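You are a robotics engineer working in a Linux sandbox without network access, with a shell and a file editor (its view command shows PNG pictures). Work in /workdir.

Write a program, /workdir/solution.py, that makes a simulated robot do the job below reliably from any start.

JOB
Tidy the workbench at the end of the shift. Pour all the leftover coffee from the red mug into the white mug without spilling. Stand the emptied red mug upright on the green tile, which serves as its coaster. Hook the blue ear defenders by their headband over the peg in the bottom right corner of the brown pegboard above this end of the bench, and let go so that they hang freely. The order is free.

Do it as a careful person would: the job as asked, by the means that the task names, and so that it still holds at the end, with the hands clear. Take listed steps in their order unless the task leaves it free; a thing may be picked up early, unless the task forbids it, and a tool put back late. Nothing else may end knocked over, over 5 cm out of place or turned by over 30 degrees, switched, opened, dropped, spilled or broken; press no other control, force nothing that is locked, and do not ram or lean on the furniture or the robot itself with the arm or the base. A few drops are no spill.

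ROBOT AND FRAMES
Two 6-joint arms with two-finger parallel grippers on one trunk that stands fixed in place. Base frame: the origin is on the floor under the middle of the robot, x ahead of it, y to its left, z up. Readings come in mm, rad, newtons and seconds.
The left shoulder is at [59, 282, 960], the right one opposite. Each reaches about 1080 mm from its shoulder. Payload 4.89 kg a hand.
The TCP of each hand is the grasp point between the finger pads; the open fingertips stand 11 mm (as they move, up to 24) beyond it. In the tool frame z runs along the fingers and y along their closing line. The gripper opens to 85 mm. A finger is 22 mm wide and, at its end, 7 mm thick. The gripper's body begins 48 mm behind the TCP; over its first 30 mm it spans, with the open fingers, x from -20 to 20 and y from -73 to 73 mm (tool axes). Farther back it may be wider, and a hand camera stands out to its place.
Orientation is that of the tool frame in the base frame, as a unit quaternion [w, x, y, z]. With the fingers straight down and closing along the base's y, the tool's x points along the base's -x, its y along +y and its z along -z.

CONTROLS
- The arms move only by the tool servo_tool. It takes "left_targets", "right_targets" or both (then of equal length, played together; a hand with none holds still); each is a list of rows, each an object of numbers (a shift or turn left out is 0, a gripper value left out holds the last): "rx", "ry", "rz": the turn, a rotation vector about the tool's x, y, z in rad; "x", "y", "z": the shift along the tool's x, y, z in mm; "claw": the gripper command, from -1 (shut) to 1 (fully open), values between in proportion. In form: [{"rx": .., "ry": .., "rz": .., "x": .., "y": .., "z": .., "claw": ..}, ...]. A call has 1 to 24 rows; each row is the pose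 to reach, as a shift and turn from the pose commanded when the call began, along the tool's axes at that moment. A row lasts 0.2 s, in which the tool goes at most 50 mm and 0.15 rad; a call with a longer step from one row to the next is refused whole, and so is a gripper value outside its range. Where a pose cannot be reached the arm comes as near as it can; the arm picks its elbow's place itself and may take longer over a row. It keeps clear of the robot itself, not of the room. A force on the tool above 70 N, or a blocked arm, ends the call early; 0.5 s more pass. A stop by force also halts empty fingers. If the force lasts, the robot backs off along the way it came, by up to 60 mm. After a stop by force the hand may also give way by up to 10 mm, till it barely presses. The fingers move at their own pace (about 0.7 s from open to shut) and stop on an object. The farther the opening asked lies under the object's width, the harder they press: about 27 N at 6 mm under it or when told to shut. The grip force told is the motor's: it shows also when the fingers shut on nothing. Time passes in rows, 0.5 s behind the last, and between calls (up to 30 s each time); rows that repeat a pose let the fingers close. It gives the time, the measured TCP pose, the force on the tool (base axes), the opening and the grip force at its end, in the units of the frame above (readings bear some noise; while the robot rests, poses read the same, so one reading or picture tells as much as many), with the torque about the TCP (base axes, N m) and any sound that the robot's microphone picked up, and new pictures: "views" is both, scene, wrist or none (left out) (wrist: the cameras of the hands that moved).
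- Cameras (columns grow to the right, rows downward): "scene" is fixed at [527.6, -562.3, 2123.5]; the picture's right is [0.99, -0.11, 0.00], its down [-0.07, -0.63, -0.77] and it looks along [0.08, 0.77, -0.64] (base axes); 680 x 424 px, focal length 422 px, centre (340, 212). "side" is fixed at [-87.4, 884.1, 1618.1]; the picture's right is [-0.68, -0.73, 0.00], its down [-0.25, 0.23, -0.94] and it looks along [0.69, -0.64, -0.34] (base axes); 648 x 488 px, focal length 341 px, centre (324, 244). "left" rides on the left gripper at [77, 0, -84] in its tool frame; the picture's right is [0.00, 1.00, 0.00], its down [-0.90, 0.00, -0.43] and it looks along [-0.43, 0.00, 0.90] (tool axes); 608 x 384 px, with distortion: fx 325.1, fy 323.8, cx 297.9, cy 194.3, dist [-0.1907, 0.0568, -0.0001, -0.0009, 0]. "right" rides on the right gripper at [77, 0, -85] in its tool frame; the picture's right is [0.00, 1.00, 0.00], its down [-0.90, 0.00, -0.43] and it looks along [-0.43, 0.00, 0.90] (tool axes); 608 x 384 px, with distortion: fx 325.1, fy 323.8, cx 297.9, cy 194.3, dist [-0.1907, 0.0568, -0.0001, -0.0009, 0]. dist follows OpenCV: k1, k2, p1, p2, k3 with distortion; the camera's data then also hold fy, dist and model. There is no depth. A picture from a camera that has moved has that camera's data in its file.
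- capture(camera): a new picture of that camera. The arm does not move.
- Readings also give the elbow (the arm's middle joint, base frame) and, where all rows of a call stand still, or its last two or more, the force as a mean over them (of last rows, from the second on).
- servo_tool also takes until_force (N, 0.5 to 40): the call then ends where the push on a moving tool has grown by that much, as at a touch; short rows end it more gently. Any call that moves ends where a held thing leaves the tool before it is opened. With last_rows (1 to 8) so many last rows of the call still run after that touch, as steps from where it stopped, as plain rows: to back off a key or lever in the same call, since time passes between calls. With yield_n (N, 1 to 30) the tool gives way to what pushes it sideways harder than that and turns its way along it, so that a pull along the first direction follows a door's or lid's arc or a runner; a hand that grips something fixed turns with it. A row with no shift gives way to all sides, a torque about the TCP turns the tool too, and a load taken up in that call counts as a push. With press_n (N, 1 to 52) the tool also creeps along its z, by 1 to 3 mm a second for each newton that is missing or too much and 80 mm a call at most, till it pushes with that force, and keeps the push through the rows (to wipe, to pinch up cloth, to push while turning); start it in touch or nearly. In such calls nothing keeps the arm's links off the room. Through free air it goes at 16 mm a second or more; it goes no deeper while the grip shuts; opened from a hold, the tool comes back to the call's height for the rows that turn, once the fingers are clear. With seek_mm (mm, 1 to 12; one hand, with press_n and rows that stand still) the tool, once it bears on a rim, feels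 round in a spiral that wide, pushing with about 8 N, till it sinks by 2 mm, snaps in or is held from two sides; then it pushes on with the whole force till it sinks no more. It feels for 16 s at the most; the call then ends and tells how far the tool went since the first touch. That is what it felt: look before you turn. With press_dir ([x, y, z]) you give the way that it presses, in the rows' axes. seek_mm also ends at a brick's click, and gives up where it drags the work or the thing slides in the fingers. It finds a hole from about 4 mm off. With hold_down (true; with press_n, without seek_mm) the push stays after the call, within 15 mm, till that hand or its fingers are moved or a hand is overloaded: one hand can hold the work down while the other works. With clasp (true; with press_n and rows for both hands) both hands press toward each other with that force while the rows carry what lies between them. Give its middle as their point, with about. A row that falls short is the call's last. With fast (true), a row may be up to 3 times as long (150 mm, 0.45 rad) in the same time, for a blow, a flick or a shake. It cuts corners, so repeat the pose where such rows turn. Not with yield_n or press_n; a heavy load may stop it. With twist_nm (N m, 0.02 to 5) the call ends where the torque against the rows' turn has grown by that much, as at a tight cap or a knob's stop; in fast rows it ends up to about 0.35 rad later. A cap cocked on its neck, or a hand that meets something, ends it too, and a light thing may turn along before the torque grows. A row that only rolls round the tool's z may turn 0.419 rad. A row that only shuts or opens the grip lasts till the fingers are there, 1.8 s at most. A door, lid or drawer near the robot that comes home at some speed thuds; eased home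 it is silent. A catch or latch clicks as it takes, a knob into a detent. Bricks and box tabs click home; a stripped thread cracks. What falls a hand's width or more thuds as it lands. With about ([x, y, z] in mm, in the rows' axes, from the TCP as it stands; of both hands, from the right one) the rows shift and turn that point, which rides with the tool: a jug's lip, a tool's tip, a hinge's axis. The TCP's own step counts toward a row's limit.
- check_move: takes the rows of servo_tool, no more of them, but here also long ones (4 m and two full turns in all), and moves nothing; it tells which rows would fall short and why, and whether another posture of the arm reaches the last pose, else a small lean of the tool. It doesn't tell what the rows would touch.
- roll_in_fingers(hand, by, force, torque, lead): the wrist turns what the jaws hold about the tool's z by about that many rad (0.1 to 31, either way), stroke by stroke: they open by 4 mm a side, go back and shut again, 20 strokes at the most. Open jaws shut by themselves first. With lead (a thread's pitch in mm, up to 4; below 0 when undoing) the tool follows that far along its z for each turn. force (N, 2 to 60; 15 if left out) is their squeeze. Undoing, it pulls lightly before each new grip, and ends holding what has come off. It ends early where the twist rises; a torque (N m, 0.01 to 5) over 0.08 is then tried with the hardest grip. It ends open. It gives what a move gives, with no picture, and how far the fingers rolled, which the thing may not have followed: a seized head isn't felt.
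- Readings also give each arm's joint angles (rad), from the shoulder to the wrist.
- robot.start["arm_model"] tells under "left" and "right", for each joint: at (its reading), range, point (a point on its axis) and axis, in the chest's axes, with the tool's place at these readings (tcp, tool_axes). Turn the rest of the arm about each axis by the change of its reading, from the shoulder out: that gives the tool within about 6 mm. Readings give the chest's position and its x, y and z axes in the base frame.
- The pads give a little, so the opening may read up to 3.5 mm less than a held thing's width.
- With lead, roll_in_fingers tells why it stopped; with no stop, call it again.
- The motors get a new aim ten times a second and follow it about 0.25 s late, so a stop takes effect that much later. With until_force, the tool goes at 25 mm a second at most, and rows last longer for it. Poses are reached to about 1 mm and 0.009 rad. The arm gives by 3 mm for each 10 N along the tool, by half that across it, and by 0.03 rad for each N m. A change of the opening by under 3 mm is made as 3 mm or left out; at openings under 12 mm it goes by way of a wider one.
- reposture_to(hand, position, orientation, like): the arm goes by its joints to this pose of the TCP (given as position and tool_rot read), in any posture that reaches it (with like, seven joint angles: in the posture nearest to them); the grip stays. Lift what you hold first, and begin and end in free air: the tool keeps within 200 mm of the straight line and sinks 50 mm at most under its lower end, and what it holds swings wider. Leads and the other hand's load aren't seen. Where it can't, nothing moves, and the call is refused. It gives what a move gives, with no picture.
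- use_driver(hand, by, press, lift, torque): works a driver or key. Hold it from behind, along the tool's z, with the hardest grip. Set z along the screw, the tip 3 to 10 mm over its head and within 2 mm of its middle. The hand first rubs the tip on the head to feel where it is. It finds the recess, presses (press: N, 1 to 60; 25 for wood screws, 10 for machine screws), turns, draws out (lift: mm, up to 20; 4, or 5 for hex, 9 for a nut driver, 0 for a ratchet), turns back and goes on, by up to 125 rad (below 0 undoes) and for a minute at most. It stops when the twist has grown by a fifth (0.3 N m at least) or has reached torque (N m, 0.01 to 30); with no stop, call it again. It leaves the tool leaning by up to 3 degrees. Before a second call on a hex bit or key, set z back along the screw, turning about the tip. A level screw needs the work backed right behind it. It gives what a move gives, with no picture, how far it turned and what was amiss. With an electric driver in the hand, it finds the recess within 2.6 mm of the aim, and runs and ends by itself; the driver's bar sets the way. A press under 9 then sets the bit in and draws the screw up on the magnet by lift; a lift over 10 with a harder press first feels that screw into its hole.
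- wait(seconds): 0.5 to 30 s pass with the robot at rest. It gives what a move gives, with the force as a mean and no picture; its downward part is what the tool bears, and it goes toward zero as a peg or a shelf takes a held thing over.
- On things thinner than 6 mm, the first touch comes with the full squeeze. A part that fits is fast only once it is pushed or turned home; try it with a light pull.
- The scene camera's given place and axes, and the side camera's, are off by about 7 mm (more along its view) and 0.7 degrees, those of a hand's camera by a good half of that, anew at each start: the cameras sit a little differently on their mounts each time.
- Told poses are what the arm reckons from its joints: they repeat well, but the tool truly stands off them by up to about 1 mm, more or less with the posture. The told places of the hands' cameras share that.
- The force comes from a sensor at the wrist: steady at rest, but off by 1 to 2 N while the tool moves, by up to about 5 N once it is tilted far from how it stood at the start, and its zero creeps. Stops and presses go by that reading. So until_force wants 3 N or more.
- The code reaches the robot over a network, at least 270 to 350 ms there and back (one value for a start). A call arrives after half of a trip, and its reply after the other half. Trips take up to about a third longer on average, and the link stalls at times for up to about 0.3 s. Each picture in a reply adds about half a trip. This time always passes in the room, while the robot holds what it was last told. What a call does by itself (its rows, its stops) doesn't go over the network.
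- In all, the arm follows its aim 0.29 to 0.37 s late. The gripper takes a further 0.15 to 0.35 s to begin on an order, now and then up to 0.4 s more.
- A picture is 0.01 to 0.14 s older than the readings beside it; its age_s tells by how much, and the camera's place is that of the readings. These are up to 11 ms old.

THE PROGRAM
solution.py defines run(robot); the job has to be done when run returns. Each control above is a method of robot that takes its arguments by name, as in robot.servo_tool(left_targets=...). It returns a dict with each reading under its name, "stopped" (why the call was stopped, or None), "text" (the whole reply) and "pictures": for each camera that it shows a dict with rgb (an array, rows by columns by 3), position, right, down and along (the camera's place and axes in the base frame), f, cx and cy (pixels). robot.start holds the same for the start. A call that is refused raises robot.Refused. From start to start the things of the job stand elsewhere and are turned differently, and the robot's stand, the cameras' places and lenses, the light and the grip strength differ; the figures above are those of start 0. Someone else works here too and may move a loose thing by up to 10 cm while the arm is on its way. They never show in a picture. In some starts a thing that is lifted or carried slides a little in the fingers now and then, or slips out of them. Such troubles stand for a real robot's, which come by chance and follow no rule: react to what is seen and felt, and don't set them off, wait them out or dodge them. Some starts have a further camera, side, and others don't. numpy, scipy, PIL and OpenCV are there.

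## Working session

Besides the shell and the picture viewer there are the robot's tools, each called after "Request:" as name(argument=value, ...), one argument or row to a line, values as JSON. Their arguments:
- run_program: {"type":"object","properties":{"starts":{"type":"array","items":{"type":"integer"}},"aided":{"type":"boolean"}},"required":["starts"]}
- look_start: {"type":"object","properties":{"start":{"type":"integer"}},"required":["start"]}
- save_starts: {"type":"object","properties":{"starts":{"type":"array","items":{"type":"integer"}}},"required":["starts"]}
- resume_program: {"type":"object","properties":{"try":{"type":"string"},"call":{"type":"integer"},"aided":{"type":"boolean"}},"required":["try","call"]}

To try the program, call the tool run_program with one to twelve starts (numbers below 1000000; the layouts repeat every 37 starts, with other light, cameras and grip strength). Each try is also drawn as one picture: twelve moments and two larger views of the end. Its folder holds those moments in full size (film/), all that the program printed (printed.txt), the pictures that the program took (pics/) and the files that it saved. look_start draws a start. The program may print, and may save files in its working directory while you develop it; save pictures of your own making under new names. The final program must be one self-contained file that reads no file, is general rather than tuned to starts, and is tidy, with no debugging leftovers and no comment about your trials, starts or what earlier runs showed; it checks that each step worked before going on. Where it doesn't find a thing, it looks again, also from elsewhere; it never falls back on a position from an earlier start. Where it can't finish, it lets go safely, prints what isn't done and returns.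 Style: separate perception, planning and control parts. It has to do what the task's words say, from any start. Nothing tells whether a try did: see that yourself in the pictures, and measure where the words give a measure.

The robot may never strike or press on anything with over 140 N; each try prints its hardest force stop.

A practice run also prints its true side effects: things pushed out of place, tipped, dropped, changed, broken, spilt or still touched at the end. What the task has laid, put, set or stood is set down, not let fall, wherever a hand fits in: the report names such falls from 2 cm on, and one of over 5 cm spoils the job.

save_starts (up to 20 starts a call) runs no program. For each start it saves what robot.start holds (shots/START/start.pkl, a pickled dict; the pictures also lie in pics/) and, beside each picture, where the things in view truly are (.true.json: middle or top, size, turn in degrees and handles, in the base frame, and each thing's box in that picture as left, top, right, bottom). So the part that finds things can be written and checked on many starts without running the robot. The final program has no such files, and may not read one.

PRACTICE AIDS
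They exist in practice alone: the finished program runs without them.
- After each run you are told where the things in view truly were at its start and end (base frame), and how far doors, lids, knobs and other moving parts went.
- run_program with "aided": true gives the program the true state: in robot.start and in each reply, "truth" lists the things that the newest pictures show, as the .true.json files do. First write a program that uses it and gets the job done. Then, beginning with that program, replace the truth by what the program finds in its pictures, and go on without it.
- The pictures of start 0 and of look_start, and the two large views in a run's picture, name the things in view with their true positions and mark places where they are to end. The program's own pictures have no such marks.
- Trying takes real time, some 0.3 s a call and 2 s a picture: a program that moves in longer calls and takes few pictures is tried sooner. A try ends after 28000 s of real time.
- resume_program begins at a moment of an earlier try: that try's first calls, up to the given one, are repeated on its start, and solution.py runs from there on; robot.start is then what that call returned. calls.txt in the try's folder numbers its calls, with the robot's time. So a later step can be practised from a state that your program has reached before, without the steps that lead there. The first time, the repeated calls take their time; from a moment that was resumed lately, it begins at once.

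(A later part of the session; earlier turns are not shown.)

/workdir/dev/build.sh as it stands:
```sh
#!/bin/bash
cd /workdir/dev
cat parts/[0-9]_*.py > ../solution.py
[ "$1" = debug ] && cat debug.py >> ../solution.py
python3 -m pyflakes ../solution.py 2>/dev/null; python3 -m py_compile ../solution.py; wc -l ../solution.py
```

```bash
cd /workdir/dev; cp -r parts parts_v3; ./build.sh; cat parts/3_plan.py
```

```text
1740 ../solution.py
# ======================================================================================
# Planning
# ======================================================================================

MARGIN = 15.0           # kept from the furniture
LIFT = 118.0            # takes a thing over all else on the bench
CUP_OPENING = 61.0      # leaves room for one finger between the cups
OPENINGS = {RED: FULL_OPENING, DEFENDERS: CUP_OPENING}
PEEK_TILT = 25.0        # of the held mug, when the camera looks past it
POUR_FROM, LEVEL, POUR_TO = 50.0, 90.0, 102.0
PLAIN, FLIPPED = 1, -1  # the wrist's postures: the first suits work from above, the second from the side

# Poses of the tool that belong together, the way to the first, and what was chosen for them.
Plan = namedtuple("Plan", "route poses choice")


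class Arm:
    """Closed-form kinematics of one arm, with the elbow up and the wrist in one of its postures."""

    UPPER, FORE, WRIST_OFFSET, WRIST_LINK, HAND = 425.0, 392.0, 134.0, 100.0, 242.0

    def __init__(self, side, start):
        model = start["arm_model"][side]
        self.sign = 1.0 if side == "left" else -1.0
        self.base = np.add(start["chest position"], model["point"][0])
        self.limits = np.delete(model["range"], 2, axis=0).T
        self.posture = PLAIN

    def body(self, tool):
        """Balls that cover the arm and its open hand at this tool pose."""
        arm = self.links(self.solve(tool[None])[0])[1][0]
        return np.vstack([arm, placed_balls(tool, hand_balls(FULL_OPENING))])

    def threshold(self):
        """Joint angles next to where the wrist passes into its other posture, and the tool's pose there."""
        joints = np.array([0, 0, 1.5, 0.3, 0.4 * self.posture, 0])
        return joints, self.links(joints[None])[0][0]

    def _plane(self, swing):
        """The direction in which the arm reaches, and the one across it toward the trunk."""
        ahead = outward(np.degrees(swing))
        return ahead, self.sign * np.cross(ahead, Z)

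    def links(self, joints):
        """Tool poses, and balls that cover the arm, from the shoulder to the wrist."""
        ahead, across = self._plane(-self.sign * joints[:, 0])

        def leaning(angle):
            return np.sin(angle)[:, None] * ahead + np.cos(angle)[:, None] * Z

        wrist_angle = joints[:, 1] + joints[:, 2] - joints[:, 3]
        link = leaning(wrist_angle + np.pi / 2)
        pointing = np.cos(joints[:, 4:5]) * across - np.sin(joints[:, 4:5]) * leaning(wrist_angle)
        upper = self.UPPER * leaning(joints[:, 1])
        fore = self.FORE * leaning(joints[:, 1] + joints[:, 2])
        elbow = self.base + upper
        knuckle = elbow + fore + self.WRIST_OFFSET * across
        wrist = knuckle + self.WRIST_LINK * link
        tools = frame(-link, pointing, wrist + self.HAND * pointing)
        tools = tools @ spin(-self.sign * joints[:, 5:6] * Z)
        parts = [(self.base + 138 * across + share * upper, 66) for share in (0, 0.25, 0.5, 0.75, 1)]
        parts += [(elbow + share * fore, 52) for share in np.linspace(0, 1, 7)]
        parts += [(knuckle - 65 * across, 50), (knuckle - 15 * link, 55), (knuckle + 45 * link, 48),
                  (wrist - 15 * pointing, 55), (wrist + 55 * pointing, 46)]
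        return tools, np.stack([balls(radius, centres) for centres, radius in parts], 1)

    def solve(self, tools):
        """Joint angles for tool poses, and how far (rad) they keep from limits and singular postures."""
        pointing = tools[:, :3, 2]
        wrist = spot(tools) - self.HAND * pointing - self.base
        radius = norm(wrist[:, :2], axis=1)
        sidestep = np.arcsin(np.minimum(self.WRIST_OFFSET / radius, 1))
        swing = np.radians(heading(wrist)) + self.sign * sidestep
        ahead, across = self._plane(swing)
        bend = self.posture * np.arccos(np.clip(dot(across, pointing), -1, 1))
        wrist_angle = np.arctan2(-self.posture * dot(pointing, ahead), -self.posture * pointing[:, 2])
        link = np.cos(wrist_angle)[:, None] * ahead - np.sin(wrist_angle)[:, None] * Z
        knuckle = wrist - self.WRIST_LINK * link
        reach, height = dot(knuckle, ahead), knuckle[:, 2]
        cosine = (reach ** 2 + height ** 2 - self.UPPER ** 2 - self.FORE ** 2) / (2 * self.UPPER * self.FORE)
        elbow = np.arccos(np.clip(cosine, -1, 1))
        shoulder = np.arctan2(reach, height) - np.arctan2(
            self.FORE * np.sin(elbow), self.UPPER + self.FORE * np.cos(elbow))
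        nod = (shoulder + elbow - wrist_angle + 1.3) % (2 * np.pi) - 1.3
        roll = np.arctan2(dot(tools[:, :3, 0], np.cross(link, pointing)), -dot(tools[:, :3, 0], link))
        joints = np.stack([-self.sign * swing, shoulder, elbow, nod, bend, -self.sign * roll], 1)
        slack = np.min([(joints - self.limits[0]).min(1) - 0.01, (self.limits[1] - joints).min(1) - 0.01,
                        abs(np.sin(bend)) - 0.28, elbow - 0.2, 0.95 - sidestep], axis=0)
        return joints, slack


def box_gap(spheres, boxes):
    """Least distance from each set of balls to the boxes."""
    centres = spheres[:, :, None, :3]
    excess = np.maximum(boxes[:, 0] - centres, centres - boxes[:, 1])
    distance = norm(np.maximum(excess, 0), axis=-1) + np.minimum(excess.max(-1), 0)
    return (distance - spheres[:, :, 3:]).min((1, 2))


def ball_gap(spheres, others):
    """Least distance from each set of balls to other balls."""
    a, b = spheres[..., :3], others[..., :3]
    square = dot(a, a)[..., None] + dot(b, b)[..., None, :] - 2 * a @ b.swapaxes(-1, -2)
    return (np.sqrt(np.maximum(square, 0)) - spheres[..., 3:] - others[..., None, :, 3]).min((1, 2))


def travel(joints, others):
    """A measure of the effort to go between postures."""
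    steps = abs(joints - others) * [2, 2, 1.5, 1, 1, 0.7]
    return steps.max(-1) + 0.2 * steps.sum(-1)


def cheapest(costs, count):
    return [index for index in np.argsort(costs)[:count] if np.isfinite(costs[index])]


def pitched(pitch):
    """The tool pointing along x and down by this much, with its camera on top."""
    return turn(Y, pitch) @ frame(Z, X)


def aimed(eyes, target, picture_down, above=6.0):
    """Tool poses whose camera sees the target from these places, so far above the picture's middle."""
    along = target - np.asarray(eyes, float)
    return frame(np.cross(picture_down, along), along, eyes) @ turn(X, -above) @ inv(CAMERA_MOUNT)


def side_grasps():
    """Grasps round the mug's middle, from the side away from its handle, each with a penalty."""
    for pitch, height, short, penalty in ((20, 48, 4, 0), (30, 58, 5, 5)):
        for off in (0, 18, -18, 35, -35, 50, -50):
            yield turn(Z, off) @ shift(height * Z) @ pitched(pitch) @ shift(-short * Z), penalty + 0.01 * abs(off)


def top_grasps():
    """Grasps of the mug from above, with the fingers on either side of the handle, each with a penalty."""
    for side, off in product((0, 180), (0, 30, -30)):
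        yield turn(Z, side + off) @ shift((MUG_HEIGHT - 32) * Z) @ frame(X, -Z), 0.02 * abs(off)


def cup_grasps():
    """Grasps of one ear cup from above, with the camera away from the headband, each with a penalty."""
    for side, low, tilt, twist in product((-1, 1), (0, 12, 22), (20, 12, 28), (0, 4, -4, 7, -7)):
        grasp = shift([side * CUP_MIDDLE, -low, 18]) @ turn(Z, twist) @ turn(X, tilt) @ frame(-Y, -Z)
        yield grasp, 0.09 * low + 0.05 * abs(tilt - 20) + 0.6 * abs(twist)


def mug_approach(mug, grasp):
    """Tool poses from above and behind a mug to the grasp."""
    tool = mug @ grasp
    back = unit(Z - 0.9 * tool[..., :3, 2])
    return np.stack([shift(distance * back) @ tool for distance in (105, 65, 30, 0)], -3)


def cup_approach(defenders, grasp):
    return defenders @ grasp @ shift(np.outer((95, 60, 30, 0), -Z))


def pouring(white, grasp, direction, lip, tilts):
    """Tool poses that tip the held mug toward a direction, its lip staying over the white mug.

    lip is the heading of the pouring lip in the held mug's frame. It stays high enough for the
    finger that lies under it.
    """
    height = np.interp(tilts, (0, 25, 45, 55, 68, 80, 95), (112, 104, 68, 57, 46, 38, 31))
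    height += 0.4 * max(0, grasp[2, 3] - MUG_HEIGHT / 2)
    over = shift(np.outer(height + MUG_HEIGHT, Z) - 3 * X)
    tipped = turn(Y, tilts) @ shift([-MUG_RADIUS, 0, -MUG_HEIGHT]) @ turn(Z, -lip) @ grasp
    return shift(spot(white)) @ turn(Z, direction)[..., None, :, :] @ over @ tipped


def turning(mug, grasp, angle):
    """Tool poses that turn the mug where it stands, barely lifted."""
    return shift(4 * Z) @ mug @ turn(Z, np.linspace(0, angle, 10)) @ grasp


def presenting(peg, lean, skew):
    """The ear defenders with their cups on the board and the headband, leaning in, over the peg."""
    cups = [-CUP_AXES[1] - 0.42 * abs(skew), 0, PRONG_TIP + 26 - BAND_APEX]
    return peg @ shift(cups) @ turn(Z, skew) @ turn(Y, lean) @ frame(-Y, -X)


class Planner:
    """Chooses reachable poses and ways for one arm that keep clear of everything known."""

    BULGES = np.array(list(product((0, -80, -170, -280, 90), (0, 100, -100, 220, -220), (0, 50, 120, 220))))

    def __init__(self, arm, things, can_follow):
        self.arm = arm
        self.things = things
        self.can_follow = can_follow    # the robot's own word on a list of poses
        self.room = None
        self.other_arm = np.zeros((0, 4))

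    def in_posture(self, posture):
        """The same planner for the arm with its wrist in this posture."""
        planner = copy(self)
        planner.arm = copy(self.arm)
        planner.arm.posture = posture
        return planner

    # ---- what is free

    def check(self, tools, load=None, opening=FULL_OPENING, touch=(), extra=()):
        """Joint angles, their slack and the clearance, for tool poses.

        touch names what may be touched: things, or the load to let it meet the furniture.
        extra lists more boxes to keep out of.
        """
        joints, slack = self.arm.solve(tools)
        gap = np.full(len(tools), -np.inf)
        reached = slack > -0.1
        if not reached.any():
            return joints, slack, gap
        arm = self.arm.links(joints[reached])[1]
        hand = placed_balls(tools[reached], hand_balls(opening))
        laden = hand
        if load:
            carried = placed_balls(tools[reached] @ inv(load.grasp), SOLIDS[load.name])
            laden = np.concatenate([hand, carried], 1)
        moving = np.concatenate([arm[:, 5:], laden], 1)
        gaps = [ball_gap(laden, arm[:, :12]), ball_gap(arm[:, 14:], arm[:, :5]) - 12,
                box_gap(moving, TRUNK) - MARGIN]
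        if len(self.other_arm):
            gaps.append(ball_gap(moving, self.other_arm) - 2 * MARGIN)
        solids = [placed_balls(pose, SOLIDS[name]) for name, pose in self.things.items()
                  if name in SOLIDS and name not in touch and not (load and name == load.name)]
        if solids:
            gaps.append(2 * ball_gap(moving, np.vstack(solids)) - 6)
        if self.room is not None:
            body = np.concatenate([arm, hand if load and load.name in touch else laden], 1)
            body[..., :3] = placed(inv(self.room), body[..., :3])
            gaps.append(box_gap(body, np.concatenate([FURNITURE, *extra])) - MARGIN)
        gap[reached] = np.min(gaps, axis=0)
        return joints, slack, gap

    def rate(self, sequences, **conditions):
        """The cost of each sequence of poses (infinite if it can't be run), and its joint angles."""
        count, length = sequences.shape[:2]
        joints, slack, gap = self.check(sequences.reshape(-1, 4, 4), **conditions)
        joints = joints.reshape(count, length, 6)
        slack, gap = slack.reshape(count, length).min(1), gap.reshape(count, length).min(1)
        jump = abs(np.diff(joints, axis=1, prepend=joints[:, :1])).max((1, 2))
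        cost = np.clip(20 - gap, 0, 20) / 8 + np.clip(0.15 - slack, 0, 1) * 12
        return np.where((slack > 0) & (gap > 0) & (jump < 1.2), cost, np.inf), joints

    def route(self, start, goal, load=None, opening=FULL_OPENING):
        """Tool poses from start to goal, over all that is on the bench; a held mug stays level."""
        shares = np.linspace(0, 1, 97)
        ends = self.arm.solve(np.stack([start, goal]))[0]
        if load and load.name == RED:
            swing = wrapped(heading(goal[:3, 1]) - heading(start[:3, 1]))
            ways = []
            for angle, span in product((swing, swing - np.copysign(360, swing)),
                                       ((0, 1), (0.25, 0.75), (0, 0.55), (0.45, 1))):
                way = turn(Z, np.interp(shares, span, (0, angle))) @ between(start, turn(Z, -angle) @ goal, shares)
                way[:, :3, 3] = spot(between(start, goal, shares))
                ways.append(way)
        else:
            ways = [self.arm.links(np.linspace(*ends, len(shares)))[0], between(start, goal, shares)]
        conditions = dict(load=load, opening=opening, extra=(BENCH_CLUTTER, PEG_SPACE))
        bulges = shift(self.BULGES[:, None] * np.sin(np.pi * shares)[:, None])
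        for way in ways:
            costs = self.rate(bulges[:, 8:-8:4] @ way[8:-8:4], **conditions)[0] + norm(self.BULGES, axis=1) / 90
            for index in cheapest(costs, 4):
                path = bulges[index] @ way
                joints, slack, gap = self.check(path, **conditions)
                if (slack.min() > min(0, slack[0]) - 0.005 and gap.min() > min(0, gap[0], gap[-1]) - 1
                        and abs(np.diff(joints, axis=0)).max() < 0.3):
                    return path
        return None

    def _best(self, what, start, sequences, costs, choices, **conditions):
        """The cheapest sequence to whose first pose there is a route."""
        costs = costs + travel(self.arm.solve(sequences[:, 0])[0], self.arm.solve(start[None])[0])
        for index in cheapest(costs, 10):
            route = self.route(start, sequences[index, 0], **conditions)
            if route is not None and self.can_follow(np.vstack([route[6::6], sequences[index, 1:]])):
                return Plan(route, sequences[index], choices[index])
        raise NoWay(f"there is no clear way to {what}")

    # ---- looking

    def reach(self, start, tools, penalties=0.0, **conditions):
        """A plan to the handiest of these poses."""
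        costs = self.rate(tools[:, None], extra=(BENCH_CLUTTER, PEG_SPACE), **conditions)[0] + penalties
        return self._best("a viewpoint", start, tools[:, None], costs, tools, **conditions)

    def look_ahead(self, start, pan, height):
        """A plan to look level from in front of the arm's shoulder."""
        eyes = np.array([[ahead, self.arm.sign * aside, height] for ahead, aside in product((360, 400), (320, 370))])
        return self.reach(start, aimed(eyes, eyes + outward(pan), Z, 0), 0.5 * np.arange(len(eyes)))

    def look_at_board(self, start, target, aside):
        """A plan to see a place on the pegboard from so far to its left."""
        offsets = np.array(list(product((-370, -420), (aside, 0.6 * aside), (0, -70, -140))))
        eyes = target + offsets @ self.room[:3, :3].T
        penalties = 0.02 * norm(offsets - offsets[0], axis=1)
        return self.reach(start, np.vstack([aimed(eyes, target, up, 0) for up in (Z, -Z)]), np.tile(penalties, 2))

    def park(self, start):
        """A plan to a place near the trunk, out of the other arm's way."""
        places = [[ahead, self.arm.sign * aside, 1330] for ahead, aside in product((330, 380), (400, 460, 340))]
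        return self.reach(start, shift(places) @ frame(-X, -Z), 0.5 * np.arange(len(places)))

    def approach_flip(self, start):
        return self.reach(start, self.arm.threshold()[1][None])

    def look_down(self, start, target, distance, **conditions):
        """A plan to see a place on the bench from as nearly overhead as is handy."""
        roll, lean = np.array(list(product(range(0, 360, 20), (0, 12, -12, 24, -24, 36, -36)))).T
        slant = turn(Z, roll) @ turn(Y, lean)
        tools = aimed(target + distance * slant[:, :3, 2], target, slant[:, :3, 0])
        return self.reach(start, tools, 0.15 * abs(lean), **conditions)

    def peek(self, start, target, load, onward):
        """A plan to see a place on the bench beside the held mug, on the way to a further pose."""
        direction, side, height = np.array(list(product(range(0, 360, 10), (1, -1), (265, 300)))).T
        level = turn(Z, -90 - heading(load.grasp[:3, 1])) @ load.grasp
        cameras = turn(Z, direction) @ turn(X, side * PEEK_TILT) @ level @ CAMERA_MOUNT
        rays = cameras[:, :3, 2] + 0.76 * side[:, None] * cameras[:, :3, 0]
        cameras[:, :3, 3] = target + rays * ((BENCH_TOP + height - target[2]) / rays[:, 2])[:, None]
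        tools = cameras @ inv(CAMERA_MOUNT)
        detour = 3 * travel(self.arm.solve(tools)[0], self.arm.solve(onward[None])[0])
        return self.reach(start, tools, 0.01 * height + detour, load=load, opening=2 * MUG_RADIUS)

    def put_back(self, start, load):
        """A plan to a place over a free pose of rest, its choice, at or near where the load was taken."""
        offsets = lattice(80, 40)
        rests = shift(offsets) @ self.things[load.name]
        astray = ~on_bench(spot(inv(self.room) @ rests), 90) & offsets.any(1)
        down = shift(np.outer((LIFT, 60, 0), Z)) @ (rests @ load.grasp)[:, None]
        conditions = dict(load=load, opening=OPENINGS[load.name])
        costs = self.rate(down, touch=[load.name], **conditions)[0] + np.where(astray, np.inf, norm(offsets, axis=1))
        return self._best(f"put the {load.name} back", start, down, costs, rests, **conditions)

    # ---- the ear defenders

    def _hangs(self, peg, grasp):
        choices = list(product((17, 12, 22, 8), (0, 6, -6, 12, -12)))
        out = -peg[:3, 0]
        steps = shift([100 * out, 40 * out, -4 * out, 6 * out - 60 * Z, 90 * out - 45 * Z])
        sequences = np.stack([steps @ presenting(peg, *choice) @ grasp for choice in choices])
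        costs = self.rate(sequences, load=Load(DEFENDERS, grasp), opening=CUP_OPENING, touch=[DEFENDERS])[0]
        return sequences, costs + [0.15 * abs(lean - 17) + 0.2 * abs(skew) for lean, skew in choices], choices

    def hang(self, start, peg, load):
        """A plan to a place in front of the peg; the choice is the lean and skew to present at."""
        return self._best("the peg", start, *self._hangs(peg, load.grasp), load=load, opening=CUP_OPENING)

    def pick_defenders(self, start, peg):
        """A plan to a grasp, its choice, with which they can be hung."""
        grasps, penalties = zip(*cup_grasps())
        sequences = np.stack([cup_approach(self.things[DEFENDERS], grasp) for grasp in grasps])
        lifted = np.concatenate([sequences, shift(LIFT * Z) @ sequences[:, -1:]], 1)
        costs = self.rate(lifted, opening=CUP_OPENING, touch=[DEFENDERS])[0] + penalties
        for index in np.flatnonzero(np.isfinite(costs)):
            costs[index] += self._hangs(peg, grasps[index])[1].min()
        return self._best("the ear defenders", start, sequences, costs, grasps, opening=CUP_OPENING)

    # ---- the mug

    def _pours(self, grasp):
        """The mug is tipped sideways, so that its weight comes to lie on the lower finger."""
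        offsets, directions = np.array([90, -90, 70, -70]), np.arange(0, 360, 8)
        lips = wrapped(heading(grasp[:3, 2]) + offsets)
        tilts = np.array([PEEK_TILT, 35, 47, 60, 72, 84, 95, POUR_TO + 4])
        sequences = np.concatenate([pouring(self.things[WHITE], grasp, directions, lip, tilts) for lip in lips])
        costs = self.rate(sequences, load=Load(RED, grasp), opening=2 * MUG_RADIUS)[0]
        penalties = 0.15 * (90 - abs(offsets)) + np.interp(abs(lips), (30, 40, 90), (30, 1.5, 0))
        choices = [(direction, lip) for lip, direction in product(lips, directions)]
        return sequences, costs + np.repeat(penalties, len(directions)), choices

    def _stands(self, foot, grasp):
        yaws = np.arange(0, 360, 4) - heading(grasp[:3, 1])
        mugs = shift(foot) @ turn(Z, yaws)
        down = shift(np.outer((LIFT, 60, 0), Z)) @ (mugs @ grasp)[:, None]
        costs = self.rate(down, load=Load(RED, grasp), touch=[RED])[0]
        return down, np.maximum(costs, self.rate(mug_approach(mugs, grasp), touch=[RED])[0]), yaws

    def pour(self, start, load):
        """A plan to a place over the white mug; the choice is the direction and lip to pour with."""
        return self._best("pour", start, *self._pours(load.grasp), load=load, opening=2 * MUG_RADIUS)

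    def stand(self, start, foot, load):
        """A plan to a place over the point where the held mug is to stand."""
        return self._best("stand the mug", start, *self._stands(foot, load.grasp),
                          load=load, opening=2 * MUG_RADIUS)

    def _side_picks(self, mugs):
        """For each pose of the red mug and each side grasp: the approach, and the cost of all that follows.

        A grasp that doesn't reach the tile is dear but will do, as the mug can be taken anew.
        """
        grasps, penalties = zip(*side_grasps())
        sequences = mug_approach(mugs[:, None], np.stack(grasps))
        lifted = np.concatenate([sequences, shift(LIFT * Z) @ sequences[:, :, -1:]], 2)
        costs, joints = self.rate(lifted.reshape(-1, 5, 4, 4), touch=[RED])
        costs, joints = costs.reshape(len(mugs), -1) + penalties, joints[:, -1].reshape(len(mugs), -1, 6)
        for index in np.flatnonzero(np.isfinite(costs).any(0)):
            pours, pour_costs, _ = self._pours(grasps[index])
            ways = travel(joints[:, index, None], self.arm.solve(pours[:, 0])[0])
            stand_cost = self._stands(coaster(self.things[TILE]), grasps[index])[1].min()
            costs[:, index] += (ways + pour_costs).min(1) + min(stand_cost, 8)
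        return sequences, costs, grasps

    def _top_picks(self, cost_to_follow):
        grasps, penalties = zip(*top_grasps())
        sequences = mug_approach(self.things[RED], np.stack(grasps))
        costs = self.rate(sequences, touch=[RED])[0] + penalties
        return sequences, costs + [cost_to_follow(grasp) for grasp in grasps], grasps

    def _turn_picks(self, angle):
        return self._top_picks(lambda grasp: self.rate(
            turning(self.things[RED], grasp, angle)[None], load=Load(RED, grasp), touch=[RED])[0][0])

    def mug_turn(self):
        """The angle by which the red mug has to be turned before it can be taken from the side."""
        angles = np.arange(-220, 221, 5)
        costs = self.in_posture(FLIPPED)._side_picks(self.things[RED] @ turn(Z, angles))[1].min(1)
        costs = np.max([costs, np.roll(costs, 1), np.roll(costs, -1)], axis=0).clip(max=costs + 4)
        costs += 2 * (angles != 0) + 0.006 * abs(angles)
        for angle in angles[cheapest(costs, 30)]:
            if angle == 0 or np.isfinite(self._turn_picks(angle)[1]).any():
                return angle
        raise NoWay("there is no clear way to take the red mug")

    def pick_to_turn(self, start, angle):
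        """A plan to a grasp from above, its choice, with which the red mug can be turned by this angle."""
        return self._best("the red mug", start, *self._turn_picks(angle))

    def pick_to_pour(self, start):
        """A plan to a grasp from the side, its choice, with which the red mug can be poured."""
        sequences, costs, grasps = self._side_picks(self.things[RED][None])
        return self._best("the red mug", start, sequences[0], costs[0], grasps)

    def pick_to_stand(self, start):
        """A plan to a grasp from above, its choice, with which the red mug can be stood on the tile."""
        foot = coaster(self.things[TILE])
        return self._best("the red mug", start, *self._top_picks(lambda grasp: self._stands(foot, grasp)[1].min()))
```

```bash
cd /workdir/dev; cat parts/4_control.py
```

```text
# ======================================================================================
# Control
# ======================================================================================

# The longest step and turn in one row of 0.2 s.
Pace = namedtuple("Pace", "shift turn")
BRISK, STEADY, SLOW, POURING = Pace(38, 7), Pace(18, 3.2), Pace(9, 2), Pace(12, 2.1)
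MAX_ROWS, RAMP_ROWS = 24, 4


def timed(path, pace, ramp):
    """Poses along a path, one for each row, split into calls that each start and end softly."""
    distances, angles = apart(path[:-1], path[1:])
    clock = np.r_[0, np.cumsum(np.maximum(distances / pace.shift, angles / pace.turn) + 1e-6)]
    calls = int(np.ceil(clock[-1] / (MAX_ROWS - ramp)))
    for count in range(1, MAX_ROWS + 1):
        rows = np.arange(1, count + 1)
        speeds = np.minimum(np.minimum(rows, rows[::-1]) / (ramp + 1), 1)
        if speeds.sum() >= clock[-1] / calls:
            break
    times = (np.arange(calls)[:, None] + np.cumsum(speeds) / speeds.sum()) / calls * clock[-1]
    times = np.minimum(times.ravel(), clock[-1])
    poses = shift(np.stack([np.interp(times, clock, values) for values in spot(path).T], 1))
    poses[:, :3, :3] = Slerp(clock, Rotation.from_matrix(path[:, :3, :3]))(times).as_matrix()
    return poses.reshape(calls, count, 4, 4)


class Hand:
    """One arm with its gripper and camera."""

    def __init__(self, robot, side):
        self.robot, self.side = robot, side
        self.reading = robot.start
        self.mount = inv(self.pose) @ camera_pose(robot.start["pictures"][side])
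        self.album = []         # pictures taken past the open, empty fingers
        self.correction, self.gains = np.eye(4), None

    @property
    def pose(self):
        pose = shift(self.reading[f"{self.side}_position"])
        pose[:3, :3] = Rotation.from_quat(np.roll(self.reading[f"{self.side}_tool_rot"], -1)).as_matrix()
        return pose

    @property
    def opening(self):
        return self.reading[f"{self.side}_gripper_width"]

    @property
    def posture(self):
        return PLAIN if self.reading[f"{self.side}_joint angles"][5] > 0 else FLIPPED

    def _order(self, control, **arguments):
        try:
            self.reading = control(**arguments)
        except self.robot.Refused as refusal:
            raise Setback(f"a move was refused: {refusal}") from refusal
        return self.reading["stopped"]

    def _rows(self, poses):
        steps = inv(self.pose) @ poses
        return [dict(zip(("x", "y", "z", "rx", "ry", "rz"), values))
                for values in np.c_[spot(steps), unwound(steps)].tolist()]

    def _servo(self, rows, **guard):
        return self._order(self.robot.servo_tool, **{f"{self.side}_targets": rows}, **guard)

    def _follow(self, path, pace, ramp, **guard):
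        """Gives the reason if the arm was stopped on the way."""
        for poses in timed(np.vstack([self.pose[None], np.reshape(path, (-1, 4, 4))]), pace, ramp):
            stopped = self._servo(self._rows(poses), **guard)
            if stopped:
                return stopped
            distance, angle = apart(self.pose, poses[-1])
            if distance > 25 or angle > 8:
                raise Setback(f"the {self.side} arm fell short of its aim")
        return None

    def can_follow(self, poses):
        """Whether the robot finds all these poses in reach, one after the other."""
        try:
            return "fall short" not in self.robot.check_move(**{f"{self.side}_targets": self._rows(poses)})["text"]
        except self.robot.Refused:
            return False

    def move(self, path, pace=BRISK):
        """Follow a path through free air."""
        stopped = self._follow(path, pace, RAMP_ROWS)
        if stopped:
            raise Setback(f"the {self.side} arm was {stopped}")

    def feel(self, path, step, force):
        """Follow a path in short steps till the hand meets this force; tells whether it did."""
        return bool(self._follow(path, Pace(step, 2), 0, until_force=force))

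    def reposture(self, joints, pose):
        """Go by the joints to a pose, in the posture nearest to these angles."""
        quaternion = np.roll(Rotation.from_matrix(pose[:3, :3]).as_quat(), 1)
        self._order(self.robot.reposture_to, hand=self.side, position=spot(pose).tolist(),
                    orientation=quaternion.tolist(), like=np.insert(joints, 2, 0).tolist())

    def grip(self, opening):
        self._servo([{"claw": 2 * opening / FULL_OPENING - 1}])

    def pause(self, seconds):
        self.reading = self.robot.wait(seconds=seconds)

    def picture(self):
        return self.robot.capture(camera=self.side)["pictures"][self.side]

    def calibrate(self):
        """Add a picture to the album. Two or more tell how the camera sits, and its colour cast."""
        self.album.append(self.picture())
        correction = camera_correction(self.album, self.mount) if len(self.album) > 1 else None
        if correction is not None:
            self.correction, self.gains = correction, grey_balance(self.album[1])

    @property
    def calibrated(self):
        return self.gains is not None

    def view(self):
        """What the camera sees now, and the tool's pose at that moment."""
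        picture = self.picture()
        return View(picture, self.correction, self.gains), camera_pose(picture) @ inv(self.mount)
```

```bash
cd /workdir/dev; cat parts/5_job.py
```

```text
# ======================================================================================
# The job
# ======================================================================================

LOOKOUTS = ((0, 1520), (-35, 1480), (35, 1440), (0, 1400))      # pan and height
SURVEY = np.array([(-370, 230, 0), (-370, -70, 0), (-520, 80, 0), (-220, 80, 0)]) + BENCH_TOP * Z   # room's frame
HELD_WIDTHS = {RED: (72, 81), DEFENDERS: (44, 57)}
APPROACHES = {RED: mug_approach, DEFENDERS: cup_approach}
FIRST_LIFT = 30.0       # enough to see whether a thing comes along
HIGHEST_GRASP = 66.0    # on the mug, for the fingers to stay clear of the coffee
HUNG, POURED, STOOD = "hanging up the ear defenders", "pouring the coffee", "standing the red mug on the tile"


def retried(times, step, *arguments):
    """Run a step till it works, so many times at the most."""
    for _ in range(times - 1):
        try:
            return step(*arguments)
        except Setback as setback:
            print(f"Trying again: {setback}.")
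    return step(*arguments)


class Job:
    def __init__(self, robot):
        self.things = {}        # where each thing was last seen at rest
        self.hands = [Hand(robot, side) for side in ("left", "right")]
        self.planners = [Planner(Arm(hand.side, robot.start), self.things, hand.can_follow) for hand in self.hands]
        self.hand = self.planner = self.peg = self.load = None
        self.load_shows = False
        self.to_do = [HUNG, POURED, STOOD]

    def use(self, index):
        """Make this arm the one that moves."""
        self.hand, self.planner = self.hands[index], self.planners[index]
        self.planner.other_arm = self.planners[1 - index].arm.body(self.hands[1 - index].pose)

    def go(self, choose, *arguments):
        """Have a plan made from where the hand is, and travel to its first pose."""
        plan = choose(self.hand.pose, *arguments)
        self.hand.move(plan.route, STEADY if self.load else BRISK)
        return plan

    def visit(self, choose, *arguments):
        """Travel to a viewpoint if there is a way; tells whether there was."""
        try:
            self.go(choose, *arguments)
        except NoWay:
            return False
        return True

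    def set_posture(self, posture):
        """Pass the wrist of the empty hand into this posture."""
        if self.hand.posture != posture:
            self.go(self.planner.approach_flip)
            self.hand.reposture(*self.planner.in_posture(posture).arm.threshold())
            self.planner.arm.posture = self.hand.posture
        if self.hand.posture != posture:
            raise Setback("the wrist did not change its posture")

    def change_arms(self):
        """Park this arm and go on with the other."""
        self.free_hand()
        self.set_posture(PLAIN)
        self.go(self.planner.park)
        self.use(1 - self.hands.index(self.hand))

    # ---- getting to know the place

    def find_workplace(self):
        """Find the pegboard, choose the arm nearer to it and park the other, then find the peg."""
        for hand, planner in zip(self.hands, self.planners):
            planner.room = None
            hand.calibrate()
        for pan, height in LOOKOUTS:
            for index in (0, 1):
                self.use(index)
                if self.visit(self.planner.look_ahead, pan, height):
                    self.hand.calibrate()
            board = find_board(self.wall_views(*self.hands))
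            if board is not None:
                break
        else:
            raise Setback("the pegboard is nowhere to be seen")
        self.note_board(board)
        self.use(int(board[1, 3] > 0))
        self.change_arms()
        self.find_peg(board)

    @staticmethod
    def wall_views(*hands):
        return [View(picture, hand.correction) for hand in hands for picture in hand.album[1:]]

    def note_board(self, board):
        for planner in self.planners:
            planner.room = shift(-board[2, 3] * Z) @ board

    def find_peg(self, board):
        """Find the peg from two or more sides."""
        count = 0
        for aside in (-130, 130, 0, -240, 220, -60):
            if not self.visit(self.planner.look_at_board, placed(board, [0, 100, 220])[0], aside):
                continue
            self.hand.calibrate()
            count += 1
            if count > 1 and self.hand.calibrated:
                views = self.wall_views(self.hand)
                board = refine_board(views, board)
                self.note_board(board)
                self.peg = find_peg(views[-count:], board)
                if self.peg is not None:
                    return
        raise Setback("the peg could not be made out")

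    # ---- keeping track of the things

    def look(self):
        """A view with the fingers and the load blanked out. It notes how the load lies in the fingers."""
        view, tool = self.hand.view()
        holds_mug = self.load and self.load.name == RED
        if not holds_mug:
            view.hide(tool, finger_solids(self.hand.opening))
        if self.load:
            self.note_load(view, tool)
        if holds_mug:
            view.hide(tool, finger_solids(self.hand.opening))
            view.hide(tool @ inv(self.load.grasp), MUG_AND_HANDLE)
        return view

    def holds(self, name):
        low, high = HELD_WIDTHS[name]
        return low < self.hand.opening < high

    def note_load(self, view, tool):
        if not self.holds(self.load.name):
            raise Setback(f"the {self.load.name} slipped from the fingers")
        held = find_held(view, tool, self.load)
        self.load_shows = held is not None
        if self.load_shows:
            self.load = Load(self.load.name, inv(held) @ tool)

    def spot_again(self, view, name, share=0.5):
        """Look for a thing round its last place. Gives how far it has moved, or None if it doesn't show."""
        last = self.things[name]
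        places = spot(last) * [1, 1, 0] + BENCH_TOP * Z + lattice(120, 60)
        if name == RED and TILE in self.things:
            places = np.vstack([places, coaster(self.things[TILE]) + lattice(30, 60)])
        pose = find(view, name, places, last, share)
        if pose is None:
            return None
        self.things[name] = pose
        distance, angle = apart(pose, last)
        return distance + (0 if name == TILE else angle)

    def stays(self, name, leeway):
        """Whether a thing is still within so many mm and degrees of where it was last seen."""
        view = self.look()
        moved = self.spot_again(view, name)
        return not has_gone(view, name, self.things[name]) if moved is None else moved < leeway

    def survey(self, names):
        """Look over the bench till these things have been seen clearly, keeping the best sight of each."""
        scores = dict.fromkeys(names, 0.0)
        cells = placed(self.planner.room, [*BENCH_AREA.mean(0), BENCH_TOP]) + lattice(480, 60)
        cells = cells[on_bench(placed(inv(self.planner.room), cells), -20)]
        for place in placed(self.planner.room, SURVEY):
            unclear = [name for name in names if scores[name] < CLEAR]
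            if not unclear or not self.visit(self.planner.look_down, place, 500):
                continue
            view = self.look()
            for name in unclear:
                pose = find(view, name, cells)
                score = 0.0 if pose is None else match(view, EDGES[name], pose)
                if score > scores[name]:
                    self.things[name], scores[name] = pose, score
        missing = [name for name in names if not scores[name]]
        if missing:
            raise Setback(f"not to be seen on the bench: {', '.join(missing)}")

    def locate(self, name):
        """Make sure of a thing's pose from overhead, searching the bench if it has gone; gives the view."""
        for distance in (300, 340, 280, 380):
            if name not in self.things:
                self.survey([name])
            self.go(self.planner.look_down, spot(self.things[name]) * [1, 1, 0] + (BENCH_TOP + 60) * Z, distance)
            view = self.look()
            if self.spot_again(view, name) is not None:
                return view
            del self.things[name]
        raise Setback(f"the {name} could not be made out")

    def peek_at(self, name, onward):
        """Make sure of a thing's pose while the red mug is in the hand."""
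        last = spot(self.things[name]) + (70 if name == WHITE else 0) * Z
        for offset in (0 * X, -90 * X, 90 * Y, -90 * Y, 90 * X):
            if (self.visit(self.planner.peek, last + offset, self.load, onward)
                    and self.spot_again(self.look(), name) is not None):
                return
        raise Setback(f"the {name} could not be made out")

    # ---- taking and setting down

    def line_up(self, name, choose, *arguments):
        """Bring the open hand close to a thing, following it if it is moved; gives the way to the grasp."""
        for _ in range(4):
            grasp = self.go(choose, *arguments).choice
            if self.stays(name, 15):
                self.hand.move(APPROACHES[name](self.things[name], grasp)[1], STEADY)
                if self.stays(name, 10):
                    return APPROACHES[name](self.things[name], grasp)
                self.hand.move(shift(50 * Z) @ self.hand.pose, STEADY)
            self.locate(name)
        raise Setback(f"the {name} could not be lined up with")

    def take(self, name, choose, *arguments):
        """Grasp a thing that was just located."""
        hand = self.hand
        hand.grip(OPENINGS[name])
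        way = self.line_up(name, choose, *arguments)
        hand.feel(way[1:], 5, 5)
        if apart(hand.pose, way[-1])[0] < 7 and not has_gone(self.look(), name, self.things[name]):
            hand.grip(0)
            if self.holds(name):
                self.load = Load(name, inv(self.things[name]) @ hand.pose)
                return
        self.let_go(name, way)
        raise Setback(f"the grasp of the {name} missed")

    def pick_up(self, name, choose, *arguments):
        """Take a thing, see that it comes along with the hand, and lift it clear."""
        self.free_hand()
        view = self.locate(name)
        if WHITE in self.things:
            self.spot_again(view, WHITE)
        self.take(name, choose, *arguments)
        grasp = self.load.grasp
        for step in (FIRST_LIFT, LIFT - FIRST_LIFT):
            self.hand.move(shift(step * Z) @ self.hand.pose, SLOW)
            self.look()
            if apart(self.load.grasp, grasp)[0] > 12:
                self.lower_in_place()
                raise Setback(f"the {name} slid in the fingers")

    def lower_in_place(self):
        """Lower the load straight down to where it was taken, and let go."""
        name, grasp = self.load
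        above = spot(self.hand.pose @ inv(grasp))[2] - spot(self.things[name])[2]
        tool = shift(-above * Z) @ self.hand.pose
        if above > 15:
            self.hand.move(shift(8 * Z) @ tool, STEADY)
        self.hand.feel(shift(-3 * Z) @ tool, 2, 4)
        self.let_go(name, APPROACHES[name](self.things[name], grasp))

    def let_go(self, name, way):
        """Open the fingers and back out along the way that they came in."""
        self.hand.grip(OPENINGS[name])
        self.load = None
        self.hand.move(self.hand.pose @ inv(way[-1]) @ way[::-1], Pace(12, 2))

    def set_down(self, rest):
        """Lower the load from above till it bears at this pose, and let go."""
        hand, name = self.hand, self.load.name
        hand.move(shift(55 * Z) @ rest @ self.load.grasp, STEADY)
        self.look()
        tool = rest @ self.load.grasp
        if self.load_shows:
            hand.move(shift(18 * Z) @ tool, SLOW)
        touched = hand.feel(shift(-14 * Z) @ tool, 2.5, 4)
        self.look()
        height = spot(hand.pose @ inv(self.load.grasp))[2] - spot(rest)[2]
        if not touched or self.load_shows and height > 12:
            hand.move(shift(LIFT * Z) @ tool, SLOW)
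            raise Setback(f"the {name} did not come to bear where it should")
        self.things[name] = rest
        self.let_go(name, APPROACHES[name](rest, self.load.grasp))

    def free_hand(self):
        """Put back what the hand still holds, and leave it open above the bench."""
        low = BENCH_TOP + 140 - self.hand.pose[2, 3]
        if low > 5:
            self.hand.move(shift(low * Z) @ self.hand.pose, SLOW)
        if self.load and self.holds(self.load.name):
            self.set_down(self.go(self.planner.put_back, self.load).choice)
        self.load = None
        if self.hand.opening < FULL_OPENING - 2:
            self.hand.grip(FULL_OPENING)

    # ---- the ear defenders

    def hook_on(self):
        """Bring the headband over the prongs, by feeling for the board, and lower it till it bears."""
        hand, inward = self.hand, self.peg[:3, 0]
        presented = presenting(self.peg, *self.go(self.planner.hang, self.peg, self.load).choice)
        for distance in (75, 30):
            self.look()
            hand.move(shift(-distance * inward) @ presented @ self.load.grasp, SLOW)
        touched = hand.feel(shift(15 * inward) @ presented @ self.load.grasp, 3, 6)
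        self.look()
        if touched and self.lower_onto_prongs():
            return
        self.look()
        hand.move(shift(max(0, PRONG_TIP + 32 - self.headband()[0][2]) * Z - 4 * inward) @ hand.pose, SLOW)
        hand.feel(shift(-100 * inward) @ hand.pose, 5, 6)
        raise Setback("the headband did not come to bear on the peg")

    def headband(self):
        """The held headband's apex in the peg's frame, and how far the ear defenders reach along its x."""
        held = inv(self.peg) @ self.hand.pose @ inv(self.load.grasp)
        solid = placed_balls(held, DEFENDER_BALLS)
        return placed(held, BAND_APEX * Y)[0], (solid[:, 0] + solid[:, 3]).max()

    def lower_onto_prongs(self):
        """From touching the board, centre the headband over the prongs and lower it; tells if it bears there."""
        apex, board = self.headband()
        if board < -15:
            return False
        clear = max(2, PRONG_REACH / 2 - (board - apex[0]))
        above = shift(self.peg[:3, :3] @ [-clear, -apex[1], 0]) @ self.hand.pose
        self.hand.move(above, SLOW)
        touched = self.hand.feel(shift(-(apex[2] + 22) * Z) @ above, 3, 4)
        self.look()
        return touched and self.headband()[0][2] < 0.75 * PRONG_TIP

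    def hang_defenders(self):
        retried(3, self.pick_up, DEFENDERS, self.planner.pick_defenders, self.peg)
        retried(3, self.hook_on)
        self.let_go(DEFENDERS, shift(np.outer((100, 0), -self.hand.pose[:3, 2])) @ self.hand.pose)
        del self.things[DEFENDERS]
        for aside in (None, -60, 60, -160):
            if aside and not self.visit(self.planner.look_at_board, spot(hanging(self.peg)), aside):
                continue
            if find_hanging(self.look(), self.peg) is not None:
                self.things[DEFENDERS] = hanging(self.peg)
                self.to_do.remove(HUNG)
                return
        raise Setback("the ear defenders don't hang on the peg")

    # ---- the mug

    def turn_mug(self):
        """Turn the red mug where it stands, if its handle is in the way of a grasp from the side."""
        self.locate(RED)
        angle = self.planner.mug_turn()
        if angle == 0:
            return
        self.take(RED, self.planner.pick_to_turn, angle)
        self.hand.move(turning(self.things[RED], self.load.grasp, angle), STEADY)
        self.things[RED] = self.things[RED] @ turn(Z, angle)
        self.lower_in_place()

    def check_hold(self):
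        """Make sure that the red mug, as last seen, lies in the fingers so that it can be poured."""
        if not self.load_shows:
            raise Setback("the red mug doesn't show in the fingers")
        if self.load.grasp[2, 3] > HIGHEST_GRASP:
            raise Setback("the red mug has slid too far down in the fingers")

    def check_aim(self):
        """Make sure that the white mug still stands under the lip; its rim doesn't show against the roll."""
        view = self.look()
        if ROLL in self.things:
            view.hide(self.things[ROLL], [ROLL_SOLID])
        if has_gone(view, WHITE, self.things[WHITE]):
            raise Setback("the white mug is no longer under the lip")
        self.check_hold()

    def drain(self, lip):
        """Hold the mug tipped till no more coffee shows in it."""
        for _ in range(4):
            self.hand.pause(2)
            view, tool = self.hand.view()
            if not coffee_shows(view, tool @ inv(self.load.grasp), lip):
                return
        raise Setback("coffee still shows in the red mug")

    def pour(self):
        """Tip the red mug over the white one, minding how it lies in the fingers, and right it.

        It doesn't pause between the first drop and lying level, as a trickle runs back along its wall.
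        """
        self.check_hold()
        self.peek_at(WHITE, self.planner.pour(self.hand.pose, self.load).poses[0])
        self.check_hold()
        direction, lip = self.go(self.planner.pour, self.load).choice
        tilt = PEEK_TILT

        def tip(goal, pace):
            nonlocal tilt
            tilts = np.linspace(tilt, goal, 20)
            self.hand.move(pouring(self.things[WHITE], self.load.grasp, direction, lip, tilts), pace)
            tilt = goal

        self.check_aim()
        try:
            tip(POUR_FROM, STEADY)
            self.check_aim()
            for stage in (LEVEL, POUR_TO):
                tip(stage, POURING)
                self.look()
                self.check_hold()
            self.drain(lip)
        finally:
            if self.holds(RED):
                tip(PEEK_TILT, STEADY)
        self.to_do.remove(POURED)

    def stand_mug(self):
        """Stand the held mug in the middle of the tile, and see that it stands there."""
        self.peek_at(TILE, self.planner.stand(self.hand.pose, coaster(self.things[TILE]), self.load).poses[0])
        foot = coaster(self.things[TILE])
        self.set_down(resting(RED, foot, self.go(self.planner.stand, foot, self.load).choice))
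        view = self.locate(RED)
        view.hide(self.things[RED], MUG_AND_HANDLE)
        if self.spot_again(view, TILE, 0.3) is None:
            del self.things[TILE]
            raise Setback("the tile doesn't show under the red mug")
        if norm(spot(self.things[RED]) - coaster(self.things[TILE])) > 15:
            raise Setback("the red mug doesn't stand in the middle of the tile")
        self.to_do.remove(STOOD)

    def empty_and_stand_mug(self):
        self.free_hand()
        self.set_posture(PLAIN)
        if TILE not in self.things:
            self.survey([TILE])
        self.locate(WHITE)
        if POURED in self.to_do:
            self.turn_mug()
            self.set_posture(FLIPPED)
            retried(4, self.pick_up, RED, self.planner.pick_to_pour)
            self.pour()
        else:
            retried(4, self.pick_up, RED, self.planner.pick_to_stand)
        self.stand_mug()

    def see_to_mug(self):
        """Where one arm finds no way, the other has the next try."""
        try:
            self.empty_and_stand_mug()
        except NoWay:
            if all(hand.calibrated for hand in self.hands):
                self.change_arms()
            raise


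def attempt(times, step, *arguments):
    """Run a step that the job can go on without; tells whether it worked."""
    try:
        retried(times, step, *arguments)
    except Setback as setback:
        print(f"Giving up on this step: {setback}.")
        return False
    return True


def run(robot):
    job = Job(robot)
    if attempt(2, job.find_workplace):
        attempt(1, job.survey, [RED, WHITE, TILE, DEFENDERS, ROLL])
        attempt(4, job.hang_defenders)
        attempt(7, job.see_to_mug)
        attempt(2, job.free_hand)
    print(f"Not done: {'; '.join(job.to_do)}." if job.to_do else "All done.")
```

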